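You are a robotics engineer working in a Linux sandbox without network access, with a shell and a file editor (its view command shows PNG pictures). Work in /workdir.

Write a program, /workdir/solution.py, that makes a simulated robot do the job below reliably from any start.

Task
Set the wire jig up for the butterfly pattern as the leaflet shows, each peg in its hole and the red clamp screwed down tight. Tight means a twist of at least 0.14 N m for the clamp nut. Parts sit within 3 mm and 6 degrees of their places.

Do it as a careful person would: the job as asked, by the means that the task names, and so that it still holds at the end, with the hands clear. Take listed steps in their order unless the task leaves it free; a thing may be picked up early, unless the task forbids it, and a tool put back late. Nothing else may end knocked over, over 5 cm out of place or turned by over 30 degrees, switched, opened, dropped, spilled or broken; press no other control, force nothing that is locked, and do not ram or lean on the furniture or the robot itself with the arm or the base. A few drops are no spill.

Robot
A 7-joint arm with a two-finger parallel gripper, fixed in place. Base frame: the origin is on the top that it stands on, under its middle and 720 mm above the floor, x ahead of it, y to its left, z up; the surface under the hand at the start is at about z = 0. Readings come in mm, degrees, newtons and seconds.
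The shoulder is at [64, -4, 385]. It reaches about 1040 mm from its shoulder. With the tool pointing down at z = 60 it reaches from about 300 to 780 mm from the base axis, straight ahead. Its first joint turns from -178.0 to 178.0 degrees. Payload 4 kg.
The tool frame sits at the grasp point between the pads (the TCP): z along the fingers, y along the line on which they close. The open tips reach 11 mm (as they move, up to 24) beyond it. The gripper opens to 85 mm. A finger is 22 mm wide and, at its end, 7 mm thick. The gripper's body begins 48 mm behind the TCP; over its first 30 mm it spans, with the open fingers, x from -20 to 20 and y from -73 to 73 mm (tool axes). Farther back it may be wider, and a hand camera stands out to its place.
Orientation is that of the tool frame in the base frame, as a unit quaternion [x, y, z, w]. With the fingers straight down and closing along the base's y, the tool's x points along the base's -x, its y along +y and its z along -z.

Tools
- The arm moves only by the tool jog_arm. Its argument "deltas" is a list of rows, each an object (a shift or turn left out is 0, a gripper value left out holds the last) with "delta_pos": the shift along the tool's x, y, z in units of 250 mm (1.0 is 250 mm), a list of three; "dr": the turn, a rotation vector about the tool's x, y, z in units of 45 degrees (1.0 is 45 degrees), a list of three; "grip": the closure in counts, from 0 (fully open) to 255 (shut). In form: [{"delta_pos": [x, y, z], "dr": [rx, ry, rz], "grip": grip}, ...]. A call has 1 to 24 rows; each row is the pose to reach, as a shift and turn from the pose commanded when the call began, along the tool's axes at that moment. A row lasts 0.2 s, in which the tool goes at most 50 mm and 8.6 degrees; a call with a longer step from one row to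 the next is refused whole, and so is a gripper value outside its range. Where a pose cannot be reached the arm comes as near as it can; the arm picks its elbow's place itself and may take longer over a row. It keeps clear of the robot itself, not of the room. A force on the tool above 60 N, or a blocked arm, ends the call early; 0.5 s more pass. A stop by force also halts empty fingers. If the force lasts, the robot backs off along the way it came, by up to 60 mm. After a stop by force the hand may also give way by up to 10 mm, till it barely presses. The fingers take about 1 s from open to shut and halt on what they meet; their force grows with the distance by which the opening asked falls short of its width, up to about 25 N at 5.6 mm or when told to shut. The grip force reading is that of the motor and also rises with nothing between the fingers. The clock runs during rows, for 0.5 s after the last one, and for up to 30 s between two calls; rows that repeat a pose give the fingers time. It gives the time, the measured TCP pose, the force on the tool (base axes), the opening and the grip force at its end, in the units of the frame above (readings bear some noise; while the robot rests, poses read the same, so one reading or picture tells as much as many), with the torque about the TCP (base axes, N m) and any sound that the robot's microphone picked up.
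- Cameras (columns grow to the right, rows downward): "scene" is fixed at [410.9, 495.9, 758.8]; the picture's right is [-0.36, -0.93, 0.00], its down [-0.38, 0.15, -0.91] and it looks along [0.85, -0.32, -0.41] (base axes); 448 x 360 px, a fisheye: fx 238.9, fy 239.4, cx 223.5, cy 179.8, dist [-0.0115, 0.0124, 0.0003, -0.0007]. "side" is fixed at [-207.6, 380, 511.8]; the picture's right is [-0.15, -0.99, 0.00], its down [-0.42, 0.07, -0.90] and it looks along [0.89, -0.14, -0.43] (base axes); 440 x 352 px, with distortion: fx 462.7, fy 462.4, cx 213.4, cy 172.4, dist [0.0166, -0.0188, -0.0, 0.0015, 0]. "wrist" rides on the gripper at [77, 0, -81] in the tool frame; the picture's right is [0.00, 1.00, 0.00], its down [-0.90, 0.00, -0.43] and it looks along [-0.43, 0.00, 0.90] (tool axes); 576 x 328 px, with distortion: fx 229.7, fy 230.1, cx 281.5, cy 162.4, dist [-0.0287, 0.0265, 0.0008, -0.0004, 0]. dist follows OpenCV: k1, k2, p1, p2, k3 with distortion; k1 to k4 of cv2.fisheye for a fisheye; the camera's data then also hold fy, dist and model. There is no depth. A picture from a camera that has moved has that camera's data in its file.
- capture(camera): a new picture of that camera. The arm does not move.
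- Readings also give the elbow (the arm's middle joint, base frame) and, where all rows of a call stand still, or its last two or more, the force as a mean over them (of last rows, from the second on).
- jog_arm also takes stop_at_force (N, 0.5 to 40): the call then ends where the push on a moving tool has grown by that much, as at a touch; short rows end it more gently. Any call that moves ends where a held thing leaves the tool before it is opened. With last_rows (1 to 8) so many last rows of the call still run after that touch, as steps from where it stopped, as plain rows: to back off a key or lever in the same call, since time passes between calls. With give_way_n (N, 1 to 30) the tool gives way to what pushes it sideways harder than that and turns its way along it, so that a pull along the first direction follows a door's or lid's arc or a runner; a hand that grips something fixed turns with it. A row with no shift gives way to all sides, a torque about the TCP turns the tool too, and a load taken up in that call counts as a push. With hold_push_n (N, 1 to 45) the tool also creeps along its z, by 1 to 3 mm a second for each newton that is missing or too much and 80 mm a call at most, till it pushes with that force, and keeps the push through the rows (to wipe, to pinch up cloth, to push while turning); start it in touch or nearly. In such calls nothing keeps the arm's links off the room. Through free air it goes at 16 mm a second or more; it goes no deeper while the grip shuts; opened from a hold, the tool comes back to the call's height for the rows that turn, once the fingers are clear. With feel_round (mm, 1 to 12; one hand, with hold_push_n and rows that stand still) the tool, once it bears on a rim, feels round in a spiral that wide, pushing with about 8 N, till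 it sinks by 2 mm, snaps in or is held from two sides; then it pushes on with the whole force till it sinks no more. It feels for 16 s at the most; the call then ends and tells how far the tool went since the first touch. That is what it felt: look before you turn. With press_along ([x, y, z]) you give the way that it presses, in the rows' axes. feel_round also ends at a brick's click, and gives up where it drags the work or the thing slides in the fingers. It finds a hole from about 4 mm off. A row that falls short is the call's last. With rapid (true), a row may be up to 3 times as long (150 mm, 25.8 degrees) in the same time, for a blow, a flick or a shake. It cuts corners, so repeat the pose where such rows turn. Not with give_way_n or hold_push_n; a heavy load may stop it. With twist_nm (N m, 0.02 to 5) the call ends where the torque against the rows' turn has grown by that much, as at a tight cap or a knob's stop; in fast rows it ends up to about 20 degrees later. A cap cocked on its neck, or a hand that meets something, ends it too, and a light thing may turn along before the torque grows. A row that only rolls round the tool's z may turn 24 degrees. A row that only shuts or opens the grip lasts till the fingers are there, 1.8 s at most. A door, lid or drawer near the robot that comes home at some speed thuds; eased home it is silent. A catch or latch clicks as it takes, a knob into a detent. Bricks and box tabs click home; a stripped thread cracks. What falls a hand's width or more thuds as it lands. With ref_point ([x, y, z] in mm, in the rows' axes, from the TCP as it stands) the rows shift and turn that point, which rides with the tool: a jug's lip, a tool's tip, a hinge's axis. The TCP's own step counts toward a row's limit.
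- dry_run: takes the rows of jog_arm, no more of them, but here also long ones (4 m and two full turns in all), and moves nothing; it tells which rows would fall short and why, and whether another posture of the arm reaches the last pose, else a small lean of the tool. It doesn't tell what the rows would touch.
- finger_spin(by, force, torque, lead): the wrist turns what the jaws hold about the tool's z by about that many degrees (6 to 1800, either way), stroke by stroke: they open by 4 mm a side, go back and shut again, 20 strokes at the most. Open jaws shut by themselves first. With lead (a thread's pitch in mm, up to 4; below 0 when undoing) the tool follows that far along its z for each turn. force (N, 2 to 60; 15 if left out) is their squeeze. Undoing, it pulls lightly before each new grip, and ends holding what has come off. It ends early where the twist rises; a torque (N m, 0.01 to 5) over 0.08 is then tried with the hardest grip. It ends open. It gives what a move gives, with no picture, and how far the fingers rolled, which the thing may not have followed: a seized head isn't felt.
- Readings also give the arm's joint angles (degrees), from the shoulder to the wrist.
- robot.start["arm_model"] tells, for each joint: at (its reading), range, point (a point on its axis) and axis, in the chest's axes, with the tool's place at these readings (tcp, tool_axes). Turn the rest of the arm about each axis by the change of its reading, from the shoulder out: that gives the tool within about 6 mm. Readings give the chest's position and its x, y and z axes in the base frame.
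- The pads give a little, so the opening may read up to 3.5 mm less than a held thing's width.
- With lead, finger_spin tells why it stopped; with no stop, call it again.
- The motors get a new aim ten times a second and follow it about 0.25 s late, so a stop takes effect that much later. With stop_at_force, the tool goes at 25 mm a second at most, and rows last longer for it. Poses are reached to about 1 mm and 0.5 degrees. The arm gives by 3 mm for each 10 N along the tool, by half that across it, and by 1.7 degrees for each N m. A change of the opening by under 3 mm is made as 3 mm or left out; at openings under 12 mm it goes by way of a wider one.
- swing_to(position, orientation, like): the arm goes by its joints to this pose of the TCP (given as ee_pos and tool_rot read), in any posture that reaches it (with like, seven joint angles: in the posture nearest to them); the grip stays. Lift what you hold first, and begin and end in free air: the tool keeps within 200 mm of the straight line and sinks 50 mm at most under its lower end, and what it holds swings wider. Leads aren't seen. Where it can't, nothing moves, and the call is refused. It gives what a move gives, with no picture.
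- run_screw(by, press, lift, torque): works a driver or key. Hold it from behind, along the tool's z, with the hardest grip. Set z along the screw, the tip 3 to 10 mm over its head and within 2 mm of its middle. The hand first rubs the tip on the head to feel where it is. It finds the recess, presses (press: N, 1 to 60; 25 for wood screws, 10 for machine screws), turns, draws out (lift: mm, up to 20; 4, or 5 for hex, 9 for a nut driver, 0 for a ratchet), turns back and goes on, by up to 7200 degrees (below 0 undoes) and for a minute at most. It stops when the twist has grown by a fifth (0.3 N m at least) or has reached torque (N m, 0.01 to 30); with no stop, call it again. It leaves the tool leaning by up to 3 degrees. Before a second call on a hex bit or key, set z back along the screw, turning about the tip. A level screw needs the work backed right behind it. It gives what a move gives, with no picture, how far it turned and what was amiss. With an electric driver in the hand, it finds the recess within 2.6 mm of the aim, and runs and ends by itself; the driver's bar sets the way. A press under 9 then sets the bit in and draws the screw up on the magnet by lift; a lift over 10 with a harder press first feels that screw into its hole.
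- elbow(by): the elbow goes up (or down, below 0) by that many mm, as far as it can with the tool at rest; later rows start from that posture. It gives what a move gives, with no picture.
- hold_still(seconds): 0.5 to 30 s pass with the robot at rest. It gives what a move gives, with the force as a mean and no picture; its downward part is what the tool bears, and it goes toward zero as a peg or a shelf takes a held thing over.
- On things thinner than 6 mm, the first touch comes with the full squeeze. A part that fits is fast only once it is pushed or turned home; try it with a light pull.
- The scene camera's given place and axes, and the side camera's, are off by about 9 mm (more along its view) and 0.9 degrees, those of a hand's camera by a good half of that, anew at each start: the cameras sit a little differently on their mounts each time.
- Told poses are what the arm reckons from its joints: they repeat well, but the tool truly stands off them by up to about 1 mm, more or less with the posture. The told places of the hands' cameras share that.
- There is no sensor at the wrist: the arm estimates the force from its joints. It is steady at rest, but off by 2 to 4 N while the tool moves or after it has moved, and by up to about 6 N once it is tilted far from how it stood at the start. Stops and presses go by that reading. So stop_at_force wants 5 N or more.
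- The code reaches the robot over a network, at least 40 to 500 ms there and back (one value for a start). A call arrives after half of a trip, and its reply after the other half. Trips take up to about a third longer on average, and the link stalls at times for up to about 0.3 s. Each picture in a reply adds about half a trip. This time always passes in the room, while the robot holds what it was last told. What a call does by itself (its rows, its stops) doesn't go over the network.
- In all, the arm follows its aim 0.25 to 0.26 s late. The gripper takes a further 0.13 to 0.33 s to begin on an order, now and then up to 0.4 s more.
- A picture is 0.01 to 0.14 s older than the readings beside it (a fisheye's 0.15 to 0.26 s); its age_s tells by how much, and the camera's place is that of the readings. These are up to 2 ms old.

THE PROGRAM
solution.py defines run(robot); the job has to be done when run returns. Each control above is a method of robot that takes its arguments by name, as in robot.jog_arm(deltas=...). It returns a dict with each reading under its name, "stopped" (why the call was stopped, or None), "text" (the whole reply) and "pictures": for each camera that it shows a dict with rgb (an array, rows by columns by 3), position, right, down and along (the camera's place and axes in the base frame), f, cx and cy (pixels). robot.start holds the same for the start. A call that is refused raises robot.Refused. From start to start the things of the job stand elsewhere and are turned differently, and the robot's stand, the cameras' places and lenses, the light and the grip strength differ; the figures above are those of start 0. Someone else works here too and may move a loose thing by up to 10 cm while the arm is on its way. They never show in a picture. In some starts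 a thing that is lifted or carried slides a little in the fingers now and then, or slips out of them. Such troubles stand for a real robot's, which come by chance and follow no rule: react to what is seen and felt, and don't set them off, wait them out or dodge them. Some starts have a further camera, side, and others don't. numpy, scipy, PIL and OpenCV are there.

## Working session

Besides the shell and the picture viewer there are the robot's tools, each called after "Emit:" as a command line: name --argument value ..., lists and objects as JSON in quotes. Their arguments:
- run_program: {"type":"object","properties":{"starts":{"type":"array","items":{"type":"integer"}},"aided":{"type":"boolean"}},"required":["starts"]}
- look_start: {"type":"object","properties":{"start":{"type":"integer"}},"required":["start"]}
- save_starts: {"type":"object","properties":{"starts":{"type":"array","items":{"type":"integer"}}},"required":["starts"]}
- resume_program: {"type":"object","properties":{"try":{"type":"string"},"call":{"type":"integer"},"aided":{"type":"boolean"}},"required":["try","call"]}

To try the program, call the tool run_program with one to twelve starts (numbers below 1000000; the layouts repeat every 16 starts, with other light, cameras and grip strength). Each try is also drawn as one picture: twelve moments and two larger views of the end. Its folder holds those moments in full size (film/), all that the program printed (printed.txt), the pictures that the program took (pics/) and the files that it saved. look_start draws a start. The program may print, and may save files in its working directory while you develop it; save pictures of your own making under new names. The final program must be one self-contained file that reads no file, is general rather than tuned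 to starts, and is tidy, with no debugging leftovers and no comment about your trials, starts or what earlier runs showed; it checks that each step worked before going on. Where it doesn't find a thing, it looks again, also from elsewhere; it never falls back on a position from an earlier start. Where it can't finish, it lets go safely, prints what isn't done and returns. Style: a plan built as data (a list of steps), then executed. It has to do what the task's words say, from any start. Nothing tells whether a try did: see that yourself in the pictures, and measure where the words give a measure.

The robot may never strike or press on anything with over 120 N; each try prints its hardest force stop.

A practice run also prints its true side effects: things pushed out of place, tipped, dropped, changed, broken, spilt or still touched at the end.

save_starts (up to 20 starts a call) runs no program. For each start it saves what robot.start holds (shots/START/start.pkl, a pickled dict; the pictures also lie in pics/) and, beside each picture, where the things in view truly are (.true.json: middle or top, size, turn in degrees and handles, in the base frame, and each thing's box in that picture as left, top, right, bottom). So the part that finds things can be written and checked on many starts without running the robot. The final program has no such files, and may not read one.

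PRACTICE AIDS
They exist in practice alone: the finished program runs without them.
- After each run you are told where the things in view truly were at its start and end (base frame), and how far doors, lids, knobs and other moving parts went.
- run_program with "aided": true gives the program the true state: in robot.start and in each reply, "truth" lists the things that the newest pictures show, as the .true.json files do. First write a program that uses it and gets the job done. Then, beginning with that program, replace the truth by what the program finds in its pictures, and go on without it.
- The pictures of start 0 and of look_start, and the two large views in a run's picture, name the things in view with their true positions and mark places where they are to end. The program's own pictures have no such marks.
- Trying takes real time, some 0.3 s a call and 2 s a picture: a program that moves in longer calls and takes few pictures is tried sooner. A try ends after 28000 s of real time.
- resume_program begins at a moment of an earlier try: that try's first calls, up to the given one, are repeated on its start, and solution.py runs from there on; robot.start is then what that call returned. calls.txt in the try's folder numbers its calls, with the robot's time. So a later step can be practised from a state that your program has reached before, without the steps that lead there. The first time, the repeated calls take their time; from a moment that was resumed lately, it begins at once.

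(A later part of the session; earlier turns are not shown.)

```bash
cd /workdir && cat src/z_dev.py x2.py x3.py ds.py vis.py ed.py lg.py t14.py t15.py t16.py t17.py; ls runs; ls runs/020_start16
```

```text
# ---- development wrapper (not part of the final program)
import pickle as _pk, time as _tm, traceback as _tb, builtins as _bi
_log = open('log.txt', 'w'); _state = {'n': 0, 'clock': 0, 'depth': 0, 'truth': []}
def _w(*a): _log.write('  ' * _state['depth'] + ' '.join(str(x) for x in a) + '\n'); _log.flush()
def print(*a):
    _w('##', *a)
    if not str(a[0]).startswith('Done') and not ('did not reach' in str(a[0]) and _state.get('prev','').startswith('DROP')): _bi.print(f"[{_state['clock']:.0f}s c{_state['n']}]", *a)
    _state['prev'] = str(a[0])
def _f(x):
    if isinstance(x, Find): return f"<{x.kind.name} {np.round(x.pose.p,1).tolist()} ax{np.round(x.pose.R[:,2],2).tolist()} s{x.score:.2f}>"
    if isinstance(x, Pose): return f"P{np.round(x.p,1).tolist()}h{heading(x.R[:,0]):.1f}"
    if isinstance(x, Grasp): return f"G({_f(x.hand)} lean{x.lean} span{x.span} open{x.opening} held{np.round(x.held.p,1).tolist()} c{x.cost:.0f})"
    if isinstance(x, Way): return f'W({_f(x.grasp)} put {_f(x.put)} c{x.cost:.0f} {x.direct})'
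    if isinstance(x, View): return f"V{getattr(x,'n','')}"
    if isinstance(x, Kind): return x.name
    if isinstance(x, Step): return str(x)
    if isinstance(x, (list, tuple)): return '[' + ', '.join(_f(y) for y in x) + ']'
    if isinstance(x, np.ndarray): return str(np.round(x, 2).tolist()) if x.size < 8 else 'arr'
    if isinstance(x, (float, np.floating)): return f'{x:.2f}'
    return str(x) if isinstance(x, (int, str, bool, np.bool_, type(None))) else ''
def _trace(owner, name):
    fn = owner[name] if isinstance(owner, dict) else getattr(owner, name)
    def g(*a, **k):
        _w(f"> {name} t{_state['clock']:.0f} c{_state['n']}", *[_f(x) for x in a]); _state['depth'] += 1; t = _tm.process_time()
        try: r = fn(*a, **k)
        finally: _state['depth'] -= 1
        _w(f'< {name} ({_tm.process_time()-t:.1f})', _f(r)); return r
    owner.__setitem__(name, g) if isinstance(owner, dict) else setattr(owner, name, g)
for _n in 'fit tighten search examine next_part take aim insert lower check sits spin survey find_plate_again set_down track_plate settled'.split(): _trace(Job, _n)
for _n in 'to_seat to_felt'.split(): _trace(Planner, _n)
for _n in 'spot_near calibrate find_board shank_likeness'.split(): _trace(globals(), _n)
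_trace(Arm, 'feel_for_hole')
_view = Job.view
def _view2(self):
    v = _view(self); v.n = _state['n']
    _pk.dump({'pictures': _state['shot']['pictures'], 'truth': _state['shot'].get('truth', []), 'state': {k: x for k, x in self.arm.reading.items() if k != 'pictures'}, 'cal': (self.mount_error, self.cast),
              'plate': self.plate and (self.plate.p, self.plate.R), 'board': self.board and (self.board[0].p, self.board[0].R, self.board[1]), 'done': [PLAN.index(s) for s in self.done]}, open(f'v{v.n:03d}.pkl', 'wb'))
    return v
Job.view = _view2
class _Proxy:
    def __init__(s, r): s._r = r; s.start = r.start; s.Refused = r.Refused
    def __getattr__(s, name):
        def g(**k):
            r = getattr(s._r, name)(**k); _state['n'] += 1
            if name == 'capture': _state['shot'] = r; _w(f". c{_state['n']} capture"); return r
            _state['clock'] = r.get('clock', 0)
            extra = {x: r[x] for x in r if 'sound' in x or 'heard' in x or 'rolled' in x or 'touch' in x}
            _w(f". c{_state['n']} t{_state['clock']} {name} {len(k.get('deltas', []))} {[x for x in k if x != 'deltas']} {r['ee_pos']} F{r['ft_force']} w{r['grip_width']} g{r['gripper_force']} j{np.round(r['joint angles']).astype(int).tolist()}", (r['stopped'] or '')[:70], extra or '')
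            st = r['stopped'] or ''
            if st and not any(x in st for x in ('as was asked', 'it sank', 'rose to')): _bi.print(f"[{_state['clock']:.0f}s c{_state['n']}] STOP {st[:80]}")
            if 'feel_round' in k: _state['felt'] = _state.get('felt', 0) + 1
            return r
        return g
_run = run
def run(robot):
    try: _run(_Proxy(robot))
    finally: _bi.print('felt', _state.get('felt', 0))
import random as _rnd
_dropped=set(); _aim=Job.aim; _P=0.6
def _aim2(self, step, held, axes):
    if self.load and step not in _dropped:
        _dropped.add(step); rnd=_rnd.Random(str(self.robot.start['pictures']['wrist']['rgb'].sum())+str(step))
        if rnd.random()<_P:
            arm=self.arm; frac=rnd.choice([0,0,rnd.random(),rnd.random(),1])
            goal=self.over(Pose(self.seat(step).p-axes@held,axes).raised(40),arm.opening)
            path=[arm.pose]+arm.path(arm.pose,goal,20); k=round(frac*(len(path)-1))
            arm.move(path[k],settle=1); arm.grip(min(85,self.load[1].span+10)); arm.grip(0)
            print(f'DROP {step.kind.name} at',np.round(self.plate.local(arm.pose.p)[:2]))
            return None
    return _aim(self, step, held, axes)
Job.aim=_aim2
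_co=Job.carry_out
def _co2(self,step):
    try: _co(self,step)
    except Stuck as e:
        print('STUCK',e); _state['stuck']=_state.get('stuck',0)+1
        if _state['stuck']>1: raise
Job.carry_out=_co2
import random as _rnd
_dropped=set(); _aim=Job.aim; _P=0.45; _flipped=set()
def _aim2(self, step, held, axes):
    if self.load and step not in _dropped:
        _dropped.add(step); rnd=_rnd.Random(str(self.robot.start['pictures']['wrist']['rgb'].sum())+str(step))
        if rnd.random()<(_P if step.kind in (SMALL,MEDIUM) else 0.8):
            arm=self.arm; frac=rnd.choice([0,rnd.random(),rnd.random(),1])
            goal=self.over(Pose(self.seat(step).p-axes@held,axes).raised(40),arm.opening)
            path=[arm.pose]+arm.path(arm.pose,goal,20); k=round(frac*(len(path)-1))
            for _ in range(30):
                R=hand_axes(arm.bearing(path[k].p)+rnd.uniform(-80,80),rnd.choice([-1,1])*rnd.uniform(15,35))
                p=self.over(Pose(path[k].p,R),50)
                if arm.at_ease(p): break
            else: p=path[k]
            self.travel(p); arm.grip(min(85,self.load[1].span+10)); arm.grip(0)
            print(f'DROP {step.kind.name} at',np.round(self.plate.local(arm.pose.p)[:2]))
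            return None
    return _aim(self, step, held, axes)
Job.aim=_aim2
_co=Job.carry_out
def _co2(self,step):
    try: _co(self,step)
    except Stuck as e:
        print('STUCK',e); _state['stuck']=_state.get('stuck',0)+1
        if _state['stuck']>1: raise
Job.carry_out=_co2
_set=Job.settled
def _set2(self,views,find):
    f=_set(self,views,find)
    if f.kind.shank and not f.flat and not _flipped and np.linalg.norm(f.pose.p-getattr(self,'_last',0))>0:
        _flipped.add(f.kind); f.pose=f.pose.flipped(); print('FLIP',f.kind.name)
    return f
Job.settled=_set2
import glob,pickle,os,sys,re
import numpy as np
np.set_printoptions(suppress=True,linewidth=200,precision=2)
def code(*names):
    g={}
    exec(compile(open('/workdir/main.py').read(),'main.py','exec'),g); return g
def load(run,n): return pickle.load(open(f'{run}/{n}.pkl','rb'))
def names(run): return sorted((os.path.basename(f)[:-4] for f in glob.glob(run+'/*.pkl')),key=lambda n:os.path.getmtime(f'{run}/{n}.pkl'))
RUNS=sorted(glob.glob('/workdir/runs/009_*')+glob.glob('/workdir/runs/010_*')+glob.glob('/workdir/runs/011_*'))
def hand_of(g,d):
    p=d['pictures']['wrist']; Rc=np.array([p['right'],p['down'],p['along']]).T
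    s,c=np.sin(np.radians(25.5)),np.cos(np.radians(25.5))
    M=np.array([[0,1,0],[-c,0,-s],[-s,0,c]]).T
    R=Rc@M.T; return g['Pose'](p['position']-R@[77,0,-81.9],R)
def view(g,run,n,cal=None):
    d=load(run,n); x,w=(cal[run][0],cal[run][2]) if cal else (np.zeros(6),np.ones(3))
    v=g['View'](d['pictures']['wrist'],hand_of(g,d).place([[11,sg*d['state']['grip_width']/2,np.interp(d['state']['grip_width'],[0,30,55,85],[24,23.5,20,11])] for sg in (1,-1)]),x,w); v.truth=d.get('truth',[]); v.raw=d['pictures']['wrist']['rgb']; return v
def crop(g,v,k,poses,half=(36,40),z=4,edges=False):
    import cv2
    c=np.round(v.pixels(poses[0].p)).astype(int); x0,y0=c[0]-half[0],c[1]-half[1]
    src=v.rgb if not edges else np.repeat(np.hypot(v.edges[...,:1],v.edges[...,1:])*255,3,2)
    im=cv2.getRectSubPix(src.astype('f4'),(2*half[0]+1,2*half[1]+1),(float(c[0]),float(c[1])))
    if not edges: im=im*220/np.percentile(im,99)
    im=np.clip(cv2.resize(im,None,fx=z,fy=z,interpolation=cv2.INTER_CUBIC),0,255).astype('u1').copy()
    for p,col in zip(poses,[(0,255,0),(255,0,255)]):
        eye=p.local(v.camera.p)[None]
        for o in (g['body_outline'],)+((g['shank_outline'],) if k.shank and p.R[2,2]<0.9 else ()):
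            for pts,st,seen in o(k,eye):
                for q in v.pixels(p.place(pts[0][seen[0]])): cv2.circle(im,(int((q[0]-x0+.5)*z),int((q[1]-y0+.5)*z)),1,col,-1)
    return im
def rview(g,run,n):
    """A view from a run of the real program, with its calibration, plate and board."""
    d=load(run,n if isinstance(n,str) else f'v{n:03d}'); x,w=d['cal']; gw=d['state']['grip_width']
    v=g['View'](d['pictures']['wrist'],hand_of(g,d).place([[11,sg*gw/2,g['finger_reach'](gw)] for sg in (1,-1)]),x,w)
    v.truth=d.get('truth',[]); v.raw=d['pictures']['wrist']['rgb']; v.d=d
    v.plate=d['plate'] and g['Pose'](*d['plate']); v.board=d['board'] and (g['Pose'](*d['board'][:2]),d['board'][2]); return v
def R(tag): return glob.glob(f'/workdir/runs/{tag}')[0]
import pickle,cv2,numpy as np,sys,glob
def load(run,n):
    r=glob.glob(f'runs/*{run}')[0] if not run.startswith('runs') else run
    return pickle.load(open(f'{r}/{n}.pkl','rb'))
def sheet(ims,cols,out,labels=None):
    h=max(i.shape[0] for i in ims); w=max(i.shape[1] for i in ims)
    ims=[np.ascontiguousarray(np.pad(i,((0,h-i.shape[0]),(0,w-i.shape[1]),(0,0)))) for i in ims]
    if labels:
        for i,l in zip(ims,labels): cv2.putText(i,str(l),(3,15),0,0.5,(255,0,255),1)
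    while len(ims)%cols: ims.append(ims[0]*0)
    cv2.imwrite(out,np.vstack([np.hstack(ims[i:i+cols]) for i in range(0,len(ims),cols)])[:,:,::-1])
if __name__=='__main__':
    run,cols,k=sys.argv[1],int(sys.argv[2]),float(sys.argv[3]); crop=eval(sys.argv[4]); names=sys.argv[5:]
    ims=[]
    for n in names:
        im=list(load(run,n)['pictures'].values())[0]['rgb']
        if crop: im=im[crop[1]:crop[3],crop[0]:crop[2]]
        ims.append(cv2.resize(im,None,fx=k,fy=k,interpolation=cv2.INTER_CUBIC))
    sheet(ims,cols,'view/v.png',names)
class Ed:
    def __init__(s,p): s.p='/workdir/src/'+p; s.s=open(s.p).read()
    def __call__(s,a,b):
        assert s.s.count(a)==1,(s.s.count(a),a)
        s.s=s.s.replace(a,b); open(s.p,'w').write(s.s)
import sys,re,glob
r=glob.glob('/workdir/runs/'+sys.argv[1])[0]; a,b=int(sys.argv[2]),int(sys.argv[3]); c=0
for l in open(r+'/log.txt'):
    m=re.search(r'\bc(\d+) ',l) if l.strip()[:1] in '.>' else None
    if m: c=int(m[1])
    if a<=c<=b:
        x=l.strip()
        if re.match(r'> (spot_near|shank|track|sits|search|settled|lower|next_part|to_|feel|spin|find_|set_down|aim)|< (examine|next_part|fit|insert|survey|find_|set_down|check|spin)|\. c\d+ capture',x): continue
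        if x.startswith('.') and 'stop' not in x and 'feel' not in x and 'spin' not in x and len(sys.argv)<5: continue
        x=re.sub(r"\[('\w+',? ?)+\]|jog_arm |stopped in row|the force on the tool.*| j\[.*?\]|\(\d+\.\d\) |ax\[0.0, 0.0, 1.0\] |; the commanded.*",'',x)
        print(x[:230])
# replays every examine of the given runs offline and compares with the truth
from ds import *; import time
g=code(); K={k.name:k for k in g['KINDS']}
def job_at(v,done=None):
    j=g['Job'].__new__(g['Job']); j.plate=v.plate; j.board=v.board; j.done=[g['PLAN'][i] for i in v.d['done']]; j.loose=[]; j.failed=[]; j.load=None; j.relief=None; return j
def truth(views,k,p):
    T=[t for v in views for t in v.truth if k.name.split()[-1] in t['name'] and k.name.split()[0] in t['name'] and ('nut' in t['name'])==('nut' in k.name)]
    return min(T,key=lambda t:np.linalg.norm(np.subtract(t['centre'],p)),default=None)
if __name__=='__main__':
  for tag in sys.argv[1:]:
    for run in sorted(glob.glob('runs/'+tag)):
        L=open(run+'/log.txt').read().split('\n')
        for i,l in enumerate(L):
            m=re.search(r'> search .*?\[(V.*?)\] \[(.*?)\] (\[.*?\]) 150',l)
            if not m: continue
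            e=next(x for x in L[i::-1] if '> examine' in x); k=K[re.search(r'c\d+  (.*?) \[',e)[1]]
            views=[rview(g,run,int(x.strip()[1:])) for x in m[1].split(',')]; j=job_at(views[-1]); pt=np.array(eval(m[3]))
            fs=[f for f in j.search(views,[K[x.strip()] for x in m[2].split(',')],pt,150) if f.kind==k and g['apart'](f.pose.p,pt)<125]
            if not fs: print(run[5:],m[1][:4],k.name,'NONE',truth(views,k,pt)); continue
            f=max(fs,key=lambda f:f.score-g['apart'](f.pose.p,pt)/1000-0.4*j.racked(f)); t0=time.time(); s=j.settled(views,f)
            mid=s.pose.place([0,0,-k.shank/2]); t=truth(views,k,mid); tilt=np.degrees(np.arccos(s.pose.R[2,2]))
            err=mid-t['centre']; bad=np.abs(err).max()>2.2 or min(abs(tilt-t['tilt']),abs(180-tilt-t['tilt']) if not k.shank else 99)>6
            if bad or 5<t['tilt']%90<85 or s.score<0.5: print(run[5:],m[1][:4],k.name,f'd{g["apart"](f.pose.p,pt):.0f} s{f.score:.2f}>{s.score:.2f} err',err.round(1),f'tilt {tilt:.0f}/{t["tilt"]} {time.time()-t0:.1f}s','BAD' if bad else '')
from t14 import *; from vis import sheet; import cv2
def overview(run,upto=9999):
    L=open(run+'/log.txt').read(); ms=[[int(x.strip()[1:]) for x in m.split(',')] for m in re.findall(r'> find_board .*?\[(V.*?)\]',L)]
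    return [rview(g,run,n) for n in [m for m in ms if m[-1]<=upto][-1]]
if __name__=='__main__':
    run=R(sys.argv[1]); ns=list(map(int,sys.argv[2:])); views=[rview(g,run,n) for n in ns]; j=job_at(views[-1]); ov=overview(run,ns[0])
    rel=g['Relief'](*j.board,j.plate,ov+views,j.fitted())
    h=np.clip((rel.height-10)*5,0,255).astype('u1').T[::-1][80:-80,80:-80]
    sheet([np.repeat(cv2.resize(h,None,fx=3,fy=3,interpolation=0)[...,None],3,2),np.hstack([views[-1].raw,np.repeat((views[-1].paints['felt']*255).astype('u1')[...,None],3,2)])],1,'view/v.png')
    for y in (230,240): print([int(rel.height[rel.index(np.array([[x,y,0]]))][0]) for x in range(578,650,2)])
# one line per take of a stray part, with the truth
from t14 import *
for tag in sys.argv[1:]:
  for run in sorted(glob.glob('runs/'+tag)):
    L=open(run+'/log.txt').read().split('\n'); print(run); views=None; vs=sorted(int(f[-7:-4]) for f in glob.glob(run+'/v*.pkl'))
    for i,l in enumerate(L):
        if re.search('## (DROP|FLIP|STUCK|No way|The .* does not)',l): print('   ',l.strip()[3:60])
        m=re.search(r'> take t\d+ c(\d+)  <(.*?) (\[.*?\]) ax(\[.*?\]) s(\S+)> G\(P(\[.*?\])h(\S+) lean(\S+) span(\S+) open(\S+) held(\[.*?\]) c(\d+)',l)
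        if not m: continue
        c=int(m[1]); k=K[m[2]]; p=np.array(eval(m[3])); ax=np.array(eval(m[4]))
        j=next(n for n in range(i,len(L)) if '< take' in L[n]); ok=L[j].split()[-1]
        if ax[2]>.99 and ok=='True' and int(m[12])<25: continue
        d=load(run,f'v{max(v for v in vs if v<=c):03d}'); o=np.array([*d['plate'][0][:2],0])
        class V: truth=d['truth']
        mid=p-ax*k.shank/2; t=truth([V],k,mid)
        low=[x.split()[-1] for x in L[i:j] if '< lower' in x]; sp=[x.split()[-1][:-1] for x in L[i:j] if '< spot_near' in x]; w=re.findall(r' w(\S+) g(\S+)',''.join(L[i:j]))[-1:]
        print(f"  c{c} {k.name[:7]} {np.round(p-o).astype(int).tolist()} ax{ax.round(1).tolist()} s{m[5]} err",t and (mid-t['centre']).round().astype(int).tolist(),'tilt',t and t['tilt'],f"| h{float(m[7]):.0f} l{m[8]} sp{m[9]} o{m[10]} x{eval(m[11])[0]:.0f} c{m[12]} |",*sp,*low,*w[0],ok[0])
from t14 import *; from vis import sheet; import cv2
ims=[];labels=[]
for tag in sys.argv[1:]:
  for run in sorted(glob.glob('runs/'+tag)):
    vs=sorted(int(f[-7:-4]) for f in glob.glob(run+'/v*.pkl')); seen={}
    for n in vs:
        d=load(run,f'v{n:03d}')
        for t in d['truth']:
            if 'peg' in t['name'] and t['tilt']>170 and d['state']['grip_width']>80:
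                key=(t['name'],)+tuple(np.round(np.array(t['centre'])/8)); v=rview(g,run,n); k=K[t['name']]
                p=np.array(t['centre'])-[0,0,6]; c=v.pixels(p)
                if np.linalg.norm(c-[281,140])>70 or seen.get(key,0)>=3: continue
                seen[key]=seen.get(key,0)+1
                f=g['spot_near']([v],k,g['Pose'](p,np.eye(3)),2); s=g['shank_likeness']([v],k,f.pose.flipped())
                im=cv2.getRectSubPix(v.raw,(66,66),(float(c[0]),float(c[1]))); ims.append(cv2.resize(im,None,fx=3,fy=3,interpolation=cv2.INTER_CUBIC)); labels.append(f'{run[-2:]}:{n} {f.score:.2f} {s:.2f}')
sheet(ims,6,'view/v.png',labels)
002_start1
003_start0
004_start0
005_start0
006_start0
007_start0
008_start0
009_start1
009_start13
009_start2
009_start5
010_start19
010_start23
010_start24
010_start26
012_start23
013_start23
014_start23
015_start1
015_start2
016_start1
017_start3
017_start4
017_start6
017_start7
018_start8
018_start9
019_start10
019_start11
019_start12
019_start14
020_start16
020_start17
020_start18
020_start19
calls.txt
film
film.png
log.txt
pics
printed.txt
solution.py
v004.pkl
v006.pkl
v008.pkl
v010.pkl
v012.pkl
v014.pkl
v016.pkl
v018.pkl
v020.pkl
v022.pkl
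v024.pkl
v026.pkl
v028.pkl
v030.pkl
v032.pkl
v043.pkl
v045.pkl
v047.pkl
v049.pkl
v055.pkl
v060.pkl
v062.pkl
v064.pkl
v066.pkl
v068.pkl
v070.pkl
v072.pkl
v074.pkl
v076.pkl
v079.pkl
v081.pkl
v083.pkl
v085.pkl
v091.pkl
v093.pkl
v095.pkl
v097.pkl
v107.pkl
v109.pkl
v111.pkl
v113.pkl
v123.pkl
v125.pkl
v127.pkl
v129.pkl
v139.pkl
v141.pkl
v143.pkl
v150.pkl
v152.pkl
v154.pkl
v156.pkl
v166.pkl
v168.pkl
v170.pkl
v172.pkl
v177.pkl
v179.pkl
v181.pkl
v183.pkl
v189.pkl
v191.pkl
v193.pkl
v195.pkl
v201.pkl
v203.pkl
v205.pkl
v207.pkl
v218.pkl
v224.pkl
v230.pkl
v232.pkl
v234.pkl
v240.pkl
v245.pkl
v247.pkl
v249.pkl
v260.pkl
v262.pkl
v264.pkl
v266.pkl
v276.pkl
v278.pkl
v280.pkl
v282.pkl
v288.pkl
v290.pkl
v292.pkl
v294.pkl
v296.pkl
v298.pkl
v309.pkl
v311.pkl
v313.pkl
v315.pkl
v325.pkl
v327.pkl
v329.pkl
v331.pkl
v337.pkl
v342.pkl
v344.pkl
v346.pkl
v348.pkl
v350.pkl
v352.pkl
v354.pkl
v356.pkl
v358.pkl
v360.pkl
v362.pkl
v364.pkl
v366.pkl
v372.pkl
v374.pkl
v376.pkl
v378.pkl
v389.pkl
v391.pkl
v393.pkl
v400.pkl
v405.pkl
v407.pkl
v409.pkl
v421.pkl
v423.pkl
v425.pkl
v432.pkl
v437.pkl
v439.pkl
v441.pkl
v447.pkl
v452.pkl
v454.pkl
v456.pkl
v462.pkl
v467.pkl
v469.pkl
v471.pkl
v477.pkl
v482.pkl
v484.pkl
v486.pkl
v492.pkl
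v497.pkl
v499.pkl
v501.pkl
v503.pkl
v505.pkl
v507.pkl
v509.pkl
v511.pkl
v513.pkl
v515.pkl
v526.pkl
v528.pkl
v530.pkl
v532.pkl
v537.pkl
v539.pkl
v541.pkl
v543.pkl
v548.pkl
v550.pkl
v552.pkl
v554.pkl
v558.pkl
v560.pkl
v562.pkl
v564.pkl
v569.pkl
v571.pkl
v573.pkl
v575.pkl
v580.pkl
v582.pkl
v584.pkl
v586.pkl
v590.pkl
v592.pkl
v594.pkl
v596.pkl
v601.pkl
v603.pkl
v605.pkl
v607.pkl
v612.pkl
v614.pkl
v616.pkl
v618.pkl
```

View /workdir/start0/pics/000_scene.png

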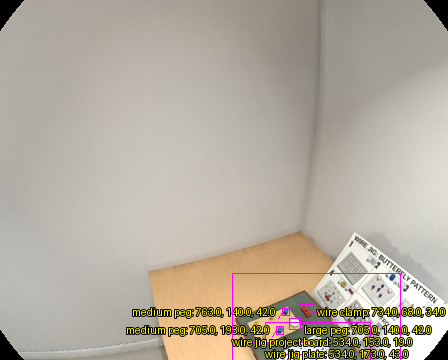

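```bash
cd /workdir && python3 t16.py '020_*' 2>&1 | cut -c1-190
```

```text
runs/020_start16
    DROP large peg at [ 60. -30.]
    FLIP large peg
  c83 large p [184, -65, 38] ax[-1.0, 0.0, -0.0] s0.72 err [12, -1, 0] tilt 90 | h-91 l10 sp32 o44 x9 c66 | s0.85 6.74 44.8 0.4 F
  c95 large p [184, -66, 38] ax[1.0, -0.0, 0.0] s0.73 err [0, 0, 0] tilt 90 | h88 l15 sp32 o39 x-9 c139 | s0.83 -0.25 32.0 23.6 T
  c111 large p [121, 111, 38] ax[0.0, -1.0, 0.0] s0.68 err [-1, -1, 0] tilt 90 | h91 l0 sp28 o40 x-6 c14 | s0.61 0.25 27.6 24.1 T
  c127 large p [121, 112, 38] ax[0.0, -1.0, 0.0] s0.70 err [-1, 0, 0] tilt 90 | h91 l0 sp28 o40 x-6 c14 | s0.60 0.25 28.0 24.4 T
  c143 large p [121, 111, 38] ax[-0.0, -1.0, 0.0] s0.69 err [-1, 0, 0] tilt 90 | h88 l35 sp28 o40 x2 c84 | 3.99 40.0 0.1 F
  c154 large p [121, 112, 38] ax[-0.0, -1.0, 0.0] s0.68 err [-1, 0, 0] tilt 90 | h90 l0 sp28 o40 x-6 c14 | s0.63 -0.15 27.6 23.1 T
  c170 large p [122, 111, 38] ax[0.0, -1.0, 0.0] s0.69 err [0, -1, 0] tilt 90 | h91 l0 sp28 o40 x-6 c14 | s0.61 4.35 41.2 0.3 F
  c181 large p [122, 111, 38] ax[0.0, -1.0, 0.0] s0.71 err [0, -1, 0] tilt 90 | h90 l0 sp28 o40 x0 c14 | s0.60 3.15 40.8 0.5 F
  c193 large p [122, 111, 38] ax[0.0, -1.0, 0.0] s0.72 err [-1, -1, 0] tilt 90 | h90 l-5 sp28 o40 x-9 c23 | s0.62 3.51 41.2 0.2 F
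  c205 large p [123, 111, 38] ax[0.0, -1.0, 0.0] s0.70 err [0, -1, 0] tilt 90 | h-89 l0 sp28 o35 x0 c31 | s0.72 0.45 27.6 23.8 T
    STUCK the large peg could not be fitted
    DROP medium peg at [-112.  -15.]
  c264 medium  [-135, -33, 34] ax[-0.2, -1.0, -0.0] s0.65 err [-1, 0, 0] tilt 90 | h-14 l-10 sp32 o44 x-9 c56 | s0.75 -0.36 32.0 24.1 T
  c280 medium  [121, 111, 60] ax[0.0, 0.0, 1.0] s0.44 err [0, -7, -6] tilt 90 | h30 l0 sp18 o32 x0 c1 | s0.45 -0.53 0.0 19.2 F
  c298 medium  [177, 192, 10] ax[0.0, -0.0, -1.0] s0.74 err [0, -1, 0] tilt 180 | h-30 l60 sp18 o32 x-5 c51 | -0.72 17.6 23.9 T
  c313 medium  [1, 118, 34] ax[0.0, -1.0, 0.0] s0.67 err [-1, 0, 0] tilt 90 | h90 l0 sp18 o30 x-6 c13 | s0.65 -0.33 17.6 23.7 T
    No way to grip the medium peg where it lies.
  c364 medium  [120, 111, 61] ax[0.2, 0.2, 1.0] s0.46 err [-6, 1, -6] tilt 90 | h48 l0 sp18 o30 x-9 c8 | s0.41 0.47 0.0 17.2 F
  c376 medium  [116, 122, 34] ax[0.1, 1.0, -0.0] s0.70 err [0, 0, 0] tilt 90 | h85 l0 sp18 o30 x-6 c13 | s0.72 -0.23 17.6 23.8 T
  c393 medium  [1, 118, 34] ax[0.0, -1.0, 0.0] s0.67 err [0, 0, 0] tilt 90 | h91 l30 sp18 o30 x1 c34 | 0.37 17.6 23.6 T
    DROP small peg at [227.  39.]
  c425 small p [211, 16, 44] ax[-0.3, -1.0, -0.0] s0.63 err [-1, -1, 0] tilt 90 | h73 l50 sp12 o24 x-4 c60 | -0.22 12.0 23.8 T
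    DROP small peg at [-93.  23.]
  c530 small p [-145, 35, 30] ax[-0.0, 1.0, -0.0] s0.42 err [-2, 0, 0] tilt 90 | h3 l-20 sp32 o44 x-4 c192 | s0.38 4.32 44.4 0.0 F
  c541 small p [-144, 35, 30] ax[-0.1, 1.0, -0.0] s0.54 err [0, 0, 0] tilt 90 | h6 l-20 sp32 o44 x2 c230 | s0.41 6.12 44.4 0.1 F
  c552 small p [-144, 35, 30] ax[-0.1, 1.0, -0.0] s0.52 err [0, 0, 0] tilt 90 | h6 l-20 sp32 o44 x-4 c252 | s0.38 44.0 0.0 F
  c562 small p [-143, 35, 30] ax[-0.1, 1.0, -0.0] s0.52 err [0, 0, 0] tilt 90 | h6 l-20 sp32 o44 x8 c287 | s0.46 10.12 44.8 0.2 F
  c573 small p [-143, 35, 30] ax[-0.1, 1.0, -0.0] s0.55 err [0, 0, 0] tilt 90 | h4 l-20 sp32 o44 x2 c291 | s0.45 8.22 44.8 0.5 F
  c584 small p [-143, 35, 30] ax[-0.1, 1.0, -0.0] s0.54 err [0, 0, 0] tilt 90 | h7 l-20 sp32 o44 x-4 c312 | s0.36 44.4 0.1 F
  c594 small p [-143, 35, 30] ax[-0.1, 1.0, -0.0] s0.54 err [0, 0, 0] tilt 90 | h4 l-20 sp32 o44 x8 c347 | s0.45 9.82 44.4 0.7 F
  c605 small p [-143, 35, 30] ax[-0.1, 1.0, -0.0] s0.54 err [0, 0, 0] tilt 90 | h6 l-20 sp32 o44 x2 c350 | s0.42 6.92 44.4 0.1 F
  c616 small p [-144, 35, 30] ax[-0.1, 1.0, -0.0] s0.52 err [0, 0, 0] tilt 90 | h6 l-20 sp32 o44 x-4 c372 | s0.41 4.42 44.4 0.0 F
    STUCK the small peg could not be fitted
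runs/020_start17
    DROP large peg at [ 60. -30.]
    DROP large peg at [-131.  -24.]
    FLIP large peg
  c80 large p [-118, -23, 40] ax[-0.1, -1.0, -0.2] s0.50 err [1, 6, -3] tilt 154 | h83 l-15 sp28 o40 x-6 c292 | s0.43 9.82 40.5 0.5 F
  c91 large p [-116, -24, 39] ax[0.4, -0.1, -0.9] s0.73 err [0, 0, 1] tilt 155 | h-18 l-40 sp28 o40 x2 c99 | 2.68 27.5 9.1 F
  c105 large p [-136, -3, 38] ax[1.0, 0.1, 0.0] s0.56 err [1, 1, -2] tilt 98 | h4 l-30 sp28 o40 x-0 c29 | 0.05 27.5 25.6 T
  c120 large p [120, 117, 38] ax[0.0, -1.0, 0.0] s0.67 err [0, 0, 0] tilt 90 | h91 l35 sp28 o40 x2 c38 | 3.81 40.8 0.0 F
  c132 large p [119, 117, 38] ax[0.0, -1.0, 0.0] s0.69 err [0, 0, 0] tilt 90 | h91 l35 sp28 o40 x2 c98 | 3.91 40.5 0.3 F
  c142 large p [119, 116, 38] ax[0.0, -1.0, 0.0] s0.69 err [0, 0, 0] tilt 90 | h90 l0 sp28 o40 x-6 c13 | s0.67 0.37 28.1 26.2 T
  c158 large p [120, 112, 38] ax[0.0, -1.0, 0.0] s0.66 err [0, 0, 0] tilt 90 | h92 l0 sp28 o40 x-6 c14 | s0.70 0.47 27.5 26.1 T
  c174 large p [121, 112, 38] ax[0.0, -1.0, 0.0] s0.69 err [0, 0, 0] tilt 90 | h91 l0 sp28 o40 x-6 c14 | s0.65 0.67 27.5 26.1 T
  c190 large p [120, 112, 38] ax[0.0, -1.0, 0.0] s0.69 err [0, 0, 0] tilt 90 | h90 l35 sp28 o40 x2 c84 | 4.11 40.0 0.0 F
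    STUCK the large peg could not be fitted
  c231 medium  [135, 5, 33] ax[-0.5, -0.9, -0.0] s0.63 err [0, 1, 0] tilt 90 | h-117 l-40 sp18 o25 x-2 c129 | 5.40 25.1 0.0 F
  c241 medium  [134, 5, 33] ax[-0.5, -0.9, -0.0] s0.62 err [-1, 1, 0] tilt 90 | h61 l30 sp18 o25 x6 c102 | 2.89 18.1 25.7 T
  c257 medium  [134, 90, 33] ax[-0.7, -0.7, -0.0] s0.66 err [1, 0, 0] tilt 90 | h45 l0 sp18 o30 x9 c13 | s0.59 11.69 30.8 0.1 F
  c269 medium  [133, 90, 33] ax[-0.7, -0.7, -0.0] s0.66 err [0, 1, 0] tilt 90 | h45 l-5 sp18 o25 x6 c21 | s0.63 12.52 25.1 0.1 F
  c280 medium  [133, 90, 33] ax[-0.7, -0.7, -0.0] s0.64 err [0, 1, 0] tilt 90 | h45 l15 sp18 o25 x5 c28 | s0.62 7.36 25.7 0.1 F
  c291 medium  [133, 90, 33] ax[-0.7, -0.7, -0.0] s0.66 err [0, 1, 0] tilt 90 | h45 l-20 sp18 o30 x6 c21 | s0.63 12.37 30.5 0.1 F
  c302 medium  [133, 90, 33] ax[-0.7, -0.7, -0.0] s0.66 err [0, 1, 0] tilt 90 | h45 l0 sp18 o30 x9 c73 | s0.61 11.29 30.5 0.1 F
  c313 medium  [133, 90, 33] ax[-0.7, -0.7, -0.0] s0.65 err [0, 1, 0] tilt 90 | h45 l-5 sp18 o25 x6 c81 | s0.61 12.32 25.1 0.1 F
  c324 medium  [133, 90, 33] ax[-0.7, -0.7, -0.0] s0.66 err [0, 1, 0] tilt 90 | h45 l-20 sp18 o30 x6 c81 | s0.61 11.87 29.7 0.0 F
    STUCK the medium peg could not be fitted
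runs/020_start18
    DROP large peg at [-57. -28.]
  c63 large p [-60, 9, 50] ax[0.0, -0.0, -1.0] s0.38 err [-1, 0, 0] tilt 180 | h30 l-40 sp28 o42 x3 c28 | -0.16 27.6 19.8 T
    FLIP large peg
  c79 large p [120, 114, 38] ax[-0.7, 0.7, -0.0] s0.75 err [8, -8, 0] tilt 90 | h-46 l45 sp28 o35 x4 c57 | 1.21 27.6 19.8 T
    DROP medium peg at [171.  39.]
  c125 medium  [180, 24, 47] ax[0.6, -0.8, 0.0] s0.66 err [0, 0, 0] tilt 90 | h124 l35 sp18 o30 x-0 c44 | -0.30 17.9 19.4 T
    DROP medium peg at [-56.  50.]
  c171 medium  [-24, 66, 49] ax[0.8, 0.5, 0.0] s0.70 err [0, 0, 0] tilt 90 | h32 l0 sp18 o30 x-6 c4 | s0.68 -0.11 17.7 19.7 T
  c189 medium  [120, 112, 33] ax[-0.7, 0.7, -0.0] s0.73 err [-1, 0, 0] tilt 90 | h-45 l35 sp18 o30 x-0 c40 | 4.80 29.9 0.0 F
  c200 medium  [121, 111, 33] ax[-0.7, 0.7, -0.0] s0.73 err [-1, 0, 0] tilt 90 | h-46 l50 sp18 o30 x-2 c57 | 4.09 30.4 0.1 F
  c210 medium  [120, 111, 33] ax[-0.7, 0.7, -0.0] s0.74 err [-1, 0, 0] tilt 90 | h-45 l35 sp18 o30 x5 c58 | 1.40 17.7 19.9 T
    DROP small peg at [179.  68.]
  c246 small p [170, 78, 44] ax[-0.7, 0.7, -0.0] s0.53 err [-1, 1, 0] tilt 90 | h-44 l5 sp12 o24 x-6 c18 | s0.58 -0.71 12.0 19.4 T
  c262 small p [120, 111, 30] ax[-0.7, 0.7, -0.0] s0.61 err [-1, 0, 0] tilt 90 | h-45 l50 sp12 o24 x-4 c123 | 0.70 12.0 20.4 T
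    DROP small peg at [40. 10.]
  c293 small p [59, 17, 46] ax[0.9, 0.4, 0.0] s0.64 err [0, 0, 0] tilt 90 | h26 l0 sp12 o24 x6 c4 | s0.65 0.06 12.0 19.7 T
  c309 small p [121, 113, 30] ax[0.7, -0.7, 0.0] s0.60 err [0, 0, 0] tilt 90 | h136 l35 sp12 o24 x-2 c82 | -0.31 12.0 19.6 T
    DROP small peg at [-129.   57.]
  c359 small p [-138, 75, 30] ax[-0.5, 0.9, -0.0] s0.62 err [-1, 1, 0] tilt 90 | h28 l-15 sp32 o39 x4 c339 | s0.64 9.26 39.6 0.1 F
  c370 small p [-138, 75, 30] ax[-0.5, 0.9, -0.0] s0.63 err [-1, 1, 0] tilt 90 | h30 l-10 sp32 o44 x7 c360 | s0.66 10.66 43.7 0.2 F
  c381 small p [-138, 75, 30] ax[-0.5, 0.9, -0.0] s0.64 err [-1, 1, 0] tilt 90 | h29 l-20 sp32 o44 x-4 c247 | s0.56 5.84 44.4 0.1 F
  c392 small p [-137, 75, 30] ax[-0.5, 0.9, -0.0] s0.62 err [-1, 1, 0] tilt 90 | h29 l-35 sp32 o39 x4 c253 | 4.86 40.0 0.2 F
  c402 small p [-138, 75, 30] ax[-0.5, 0.9, -0.0] s0.62 err [-1, 1, 0] tilt 90 | h29 l-5 sp32 o44 x9 c385 | s0.74 10.95 44.9 0.0 F
  c413 small p [-138, 75, 30] ax[-0.5, 0.9, -0.0] s0.62 err [-1, 1, 0] tilt 90 | h-59 l-20 sp12 o24 x-4 c364 | s0.43 8.44 24.8 0.0 F
  c424 small p [-138, 75, 30] ax[-0.5, 0.9, -0.0] s0.61 err [-1, 1, 0] tilt 90 | h119 l-10 sp12 o24 x-5 c390 | s0.63 11.91 24.8 0.3 F
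  c435 small p [-138, 75, 30] ax[-0.5, 0.9, -0.0] s0.62 err [-1, 0, 0] tilt 90 | h120 l-10 sp12 o24 x1 c391 | s0.65 12.01 24.4 0.4 F
  c446 small p [-138, 75, 30] ax[-0.5, 0.9, -0.0] s0.62 err [-1, 1, 0] tilt 90 | h119 l-10 sp12 o24 x7 c391 | s0.65 12.01 25.3 0.3 F
    STUCK the small peg could not be fitted
  c457 small p [-138, 75, 30] ax[-0.5, 0.9, -0.0] s0.61 err [-1, 1, 0] tilt 90 | h30 l-20 sp32 o44 x2 c285 | s0.59 7.44 43.9 0.1 F
  c468 small p [-137, 75, 30] ax[-0.5, 0.9, -0.0] s0.61 err [-1, 1, 0] tilt 90 | h-59 l10 sp12 o24 x-7 c395 | s0.59 12.01 24.8 0.2 F
  c479 small p [-138, 75, 30] ax[-0.5, 0.8, -0.0] s0.62 err [-1, 1, 0] tilt 90 | h-58 l10 sp12 o24 x-1 c395 | s0.58 12.11 24.8 0.1 F
  c490 small p [-138, 75, 30] ax[-0.5, 0.9, -0.0] s0.61 err [-1, 1, 0] tilt 90 | h-60 l10 sp12 o24 x5 c395 | s0.62 12.21 24.8 0.1 F
  c502 small p [-137, 75, 30] ax[-0.5, 0.9, -0.0] s0.62 err [-1, 1, 0] tilt 90 | h28 l-20 sp32 o44 x-4 c307 | s0.55 5.24 44.9 0.1 F
  c514 small p [-138, 75, 30] ax[-0.5, 0.9, -0.0] s0.61 err [-1, 1, 0] tilt 90 | h30 l-20 sp32 o44 x2 c345 | s0.59 7.34 44.9 0.1 F
  c525 small p [-138, 75, 30] ax[-0.5, 0.9, -0.0] s0.60 err [-1, 1, 0] tilt 90 | h30 l-20 sp32 o44 x-4 c367 | s0.58 4.94 44.4 0.2 F
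  c536 small p [-138, 75, 30] ax[-0.5, 0.9, -0.0] s0.62 err [-1, 1, 0] tilt 90 | h29 l-35 sp32 o44 x4 c380 | 4.46 43.9 0.0 F
    No way to grip the small peg where it lies.
    No way to grip the small peg where it lies.
    No way to grip the small peg where it lies.
    DROP small peg at [-78.  11.]
  c624 small p [-81, 30, 46] ax[-0.3, 1.0, -0.0] s0.58 err [0, 1, 0] tilt 90 | h109 l0 sp12 o24 x-6 c15 | s0.67 -0.54 11.5 20.2 T
  c640 small p [120, 112, 30] ax[0.7, -0.7, 0.0] s0.59 err [-1, 1, 0] tilt 90 | h136 l35 sp12 o24 x-2 c62 | -0.01 12.0 20.2 T
    DROP clamp nut at [ 4. 83.]
  c702 clamp n [25, 22, 46] ax[0.0, 0.0, 1.0] s0.65 err [-1, 1, 0] tilt 0 | h-75 l-40 sp22 o36 x6 c235 | 6.34 36.3 0.4 F
  c712 clamp n [25, 22, 46] ax[0.0, 0.0, 1.0] s0.61 err [0, 1, 0] tilt 0 | h-60 l-26 sp22 o36 x3 c247 | s0.43 8.14 36.1 0.1 F
  c723 clamp n [25, 22, 46] ax[0.0, 0.0, 1.0] s0.61 err [0, 1, 0] tilt 0 | h-60 l-40 sp22 o36 x6 c232 | 3.44 36.3 0.0 F
  c734 clamp n [25, 21, 46] ax[0.0, 0.0, 1.0] s0.61 err [0, 0, 0] tilt 0 | h120 l26 sp22 o36 x-3 c248 | s0.67 7.24 36.8 0.1 F
  c746 clamp n [25, 22, 46] ax[0.0, 0.0, 1.0] s0.61 err [0, 1, 0] tilt 0 | h-75 l-40 sp22 o36 x6 c295 | 6.74 36.8 0.0 F
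  c756 clamp n [25, 21, 46] ax[0.0, 0.0, 1.0] s0.61 err [0, 1, 0] tilt 0 | h-60 l-26 sp22 o36 x3 c307 | s0.41 7.44 36.3 0.0 F
  c768 clamp n [25, 21, 46] ax[0.0, 0.0, 1.0] s0.61 err [-1, 1, 0] tilt 0 | h-60 l-40 sp22 o36 x6 c292 | 3.74 36.1 0.0 F
  c778 clamp n [25, 21, 46] ax[0.0, 0.0, 1.0] s0.61 err [0, 1, 0] tilt 0 | h120 l26 sp22 o36 x-3 c308 | s0.67 6.84 36.3 0.0 F
  c790 clamp n [25, 21, 46] ax[0.0, 0.0, 1.0] s0.62 err [0, 1, 0] tilt 0 | h-75 l-26 sp22 o36 x3 c321 | s0.51 9.44 36.3 0.2 F
    STUCK the clamp nut could not be fitted
runs/020_start19
    DROP large peg at [134. -23.]
    DROP large peg at [-208.  -18.]
    FLIP large peg
  c81 large p [-189, 2, 53] ax[-0.9, -0.5, -0.0] s0.59 err [11, 7, 1] tilt 90 | h118 l-10 sp32 o44 x-0 c62 | s0.75 -0.18 30.8 24.6 T
  c97 large p [122, 110, 41] ax[0.6, -0.4, 0.7] s0.75 err [0, 1, 1] tilt 47 | h144 l5 sp28 o40 x6 c24 | s0.78 0.08 27.5 25.2 T
    DROP medium peg at [171.  39.]
  c146 medium  [122, 45, 36] ax[1.0, 0.0, -0.2] s0.69 err [0, 1, 1] tilt 102 | h2 l0 sp18 o30 x-6 c8 | s0.70 -0.65 17.5 25.0 T
  c162 medium  [119, 113, 34] ax[-0.7, 0.7, -0.0] s0.73 err [0, 1, 1] tilt 90 | h-44 l35 sp18 o30 x2 c52 | 1.35 17.5 24.6 T
    DROP small peg at [228.  38.]
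  c238 small p [222, 20, 45] ax[-0.6, -0.8, -0.0] s0.60 err [0, 1, 1] tilt 90 | h55 l40 sp12 o24 x-3 c55 | -0.14 12.0 25.3 T
    DROP small peg at [ 61. -10.]
  c270 small p [79, -9, 47] ax[-0.9, 0.4, -0.0] s0.62 err [0, 1, 1] tilt 90 | h-113 l-5 sp32 o44 x0 c68 | s0.58 0.51 32.0 25.0 T
  c286 small p [118, 111, 31] ax[0.0, -1.0, 0.0] s0.56 err [0, 2, 1] tilt 90 | h90 l0 sp12 o24 x-6 c12 | s0.62 0.41 11.5 24.7 T
  c302 small p [119, 112, 31] ax[-0.7, 0.7, -0.0] s0.62 err [0, 1, 1] tilt 90 | h-45 l55 sp12 o24 x-5 c67 | -0.27 12.0 25.1 T
    DROP small peg at [-80.  10.]
  c391 small p [-48, 27, 47] ax[0.9, 0.5, 0.0] s0.58 err [0, 1, 1] tilt 90 | h119 l-5 sp32 o44 x6 c60 | s0.76 0.01 32.0 24.7 T
  c407 small p [118, 113, 31] ax[0.0, -1.0, 0.0] s0.57 err [-1, 1, 1] tilt 90 | h90 l0 sp12 o24 x-6 c12 | s0.60 -0.29 12.0 25.0 T
  c424 small p [119, 114, 31] ax[-0.7, 0.7, -0.0] s0.59 err [0, 2, 1] tilt 90 | h-45 l50 sp12 o24 x-4 c63 | -0.34 12.0 24.8 T
    DROP clamp nut at [ 3. 84.]
    STUCK the clamp nut could not be fitted
```

```bash
cd /workdir && python3 t17.py '020_*' '019_*' '018_*' && nproc
```

```text
2
```

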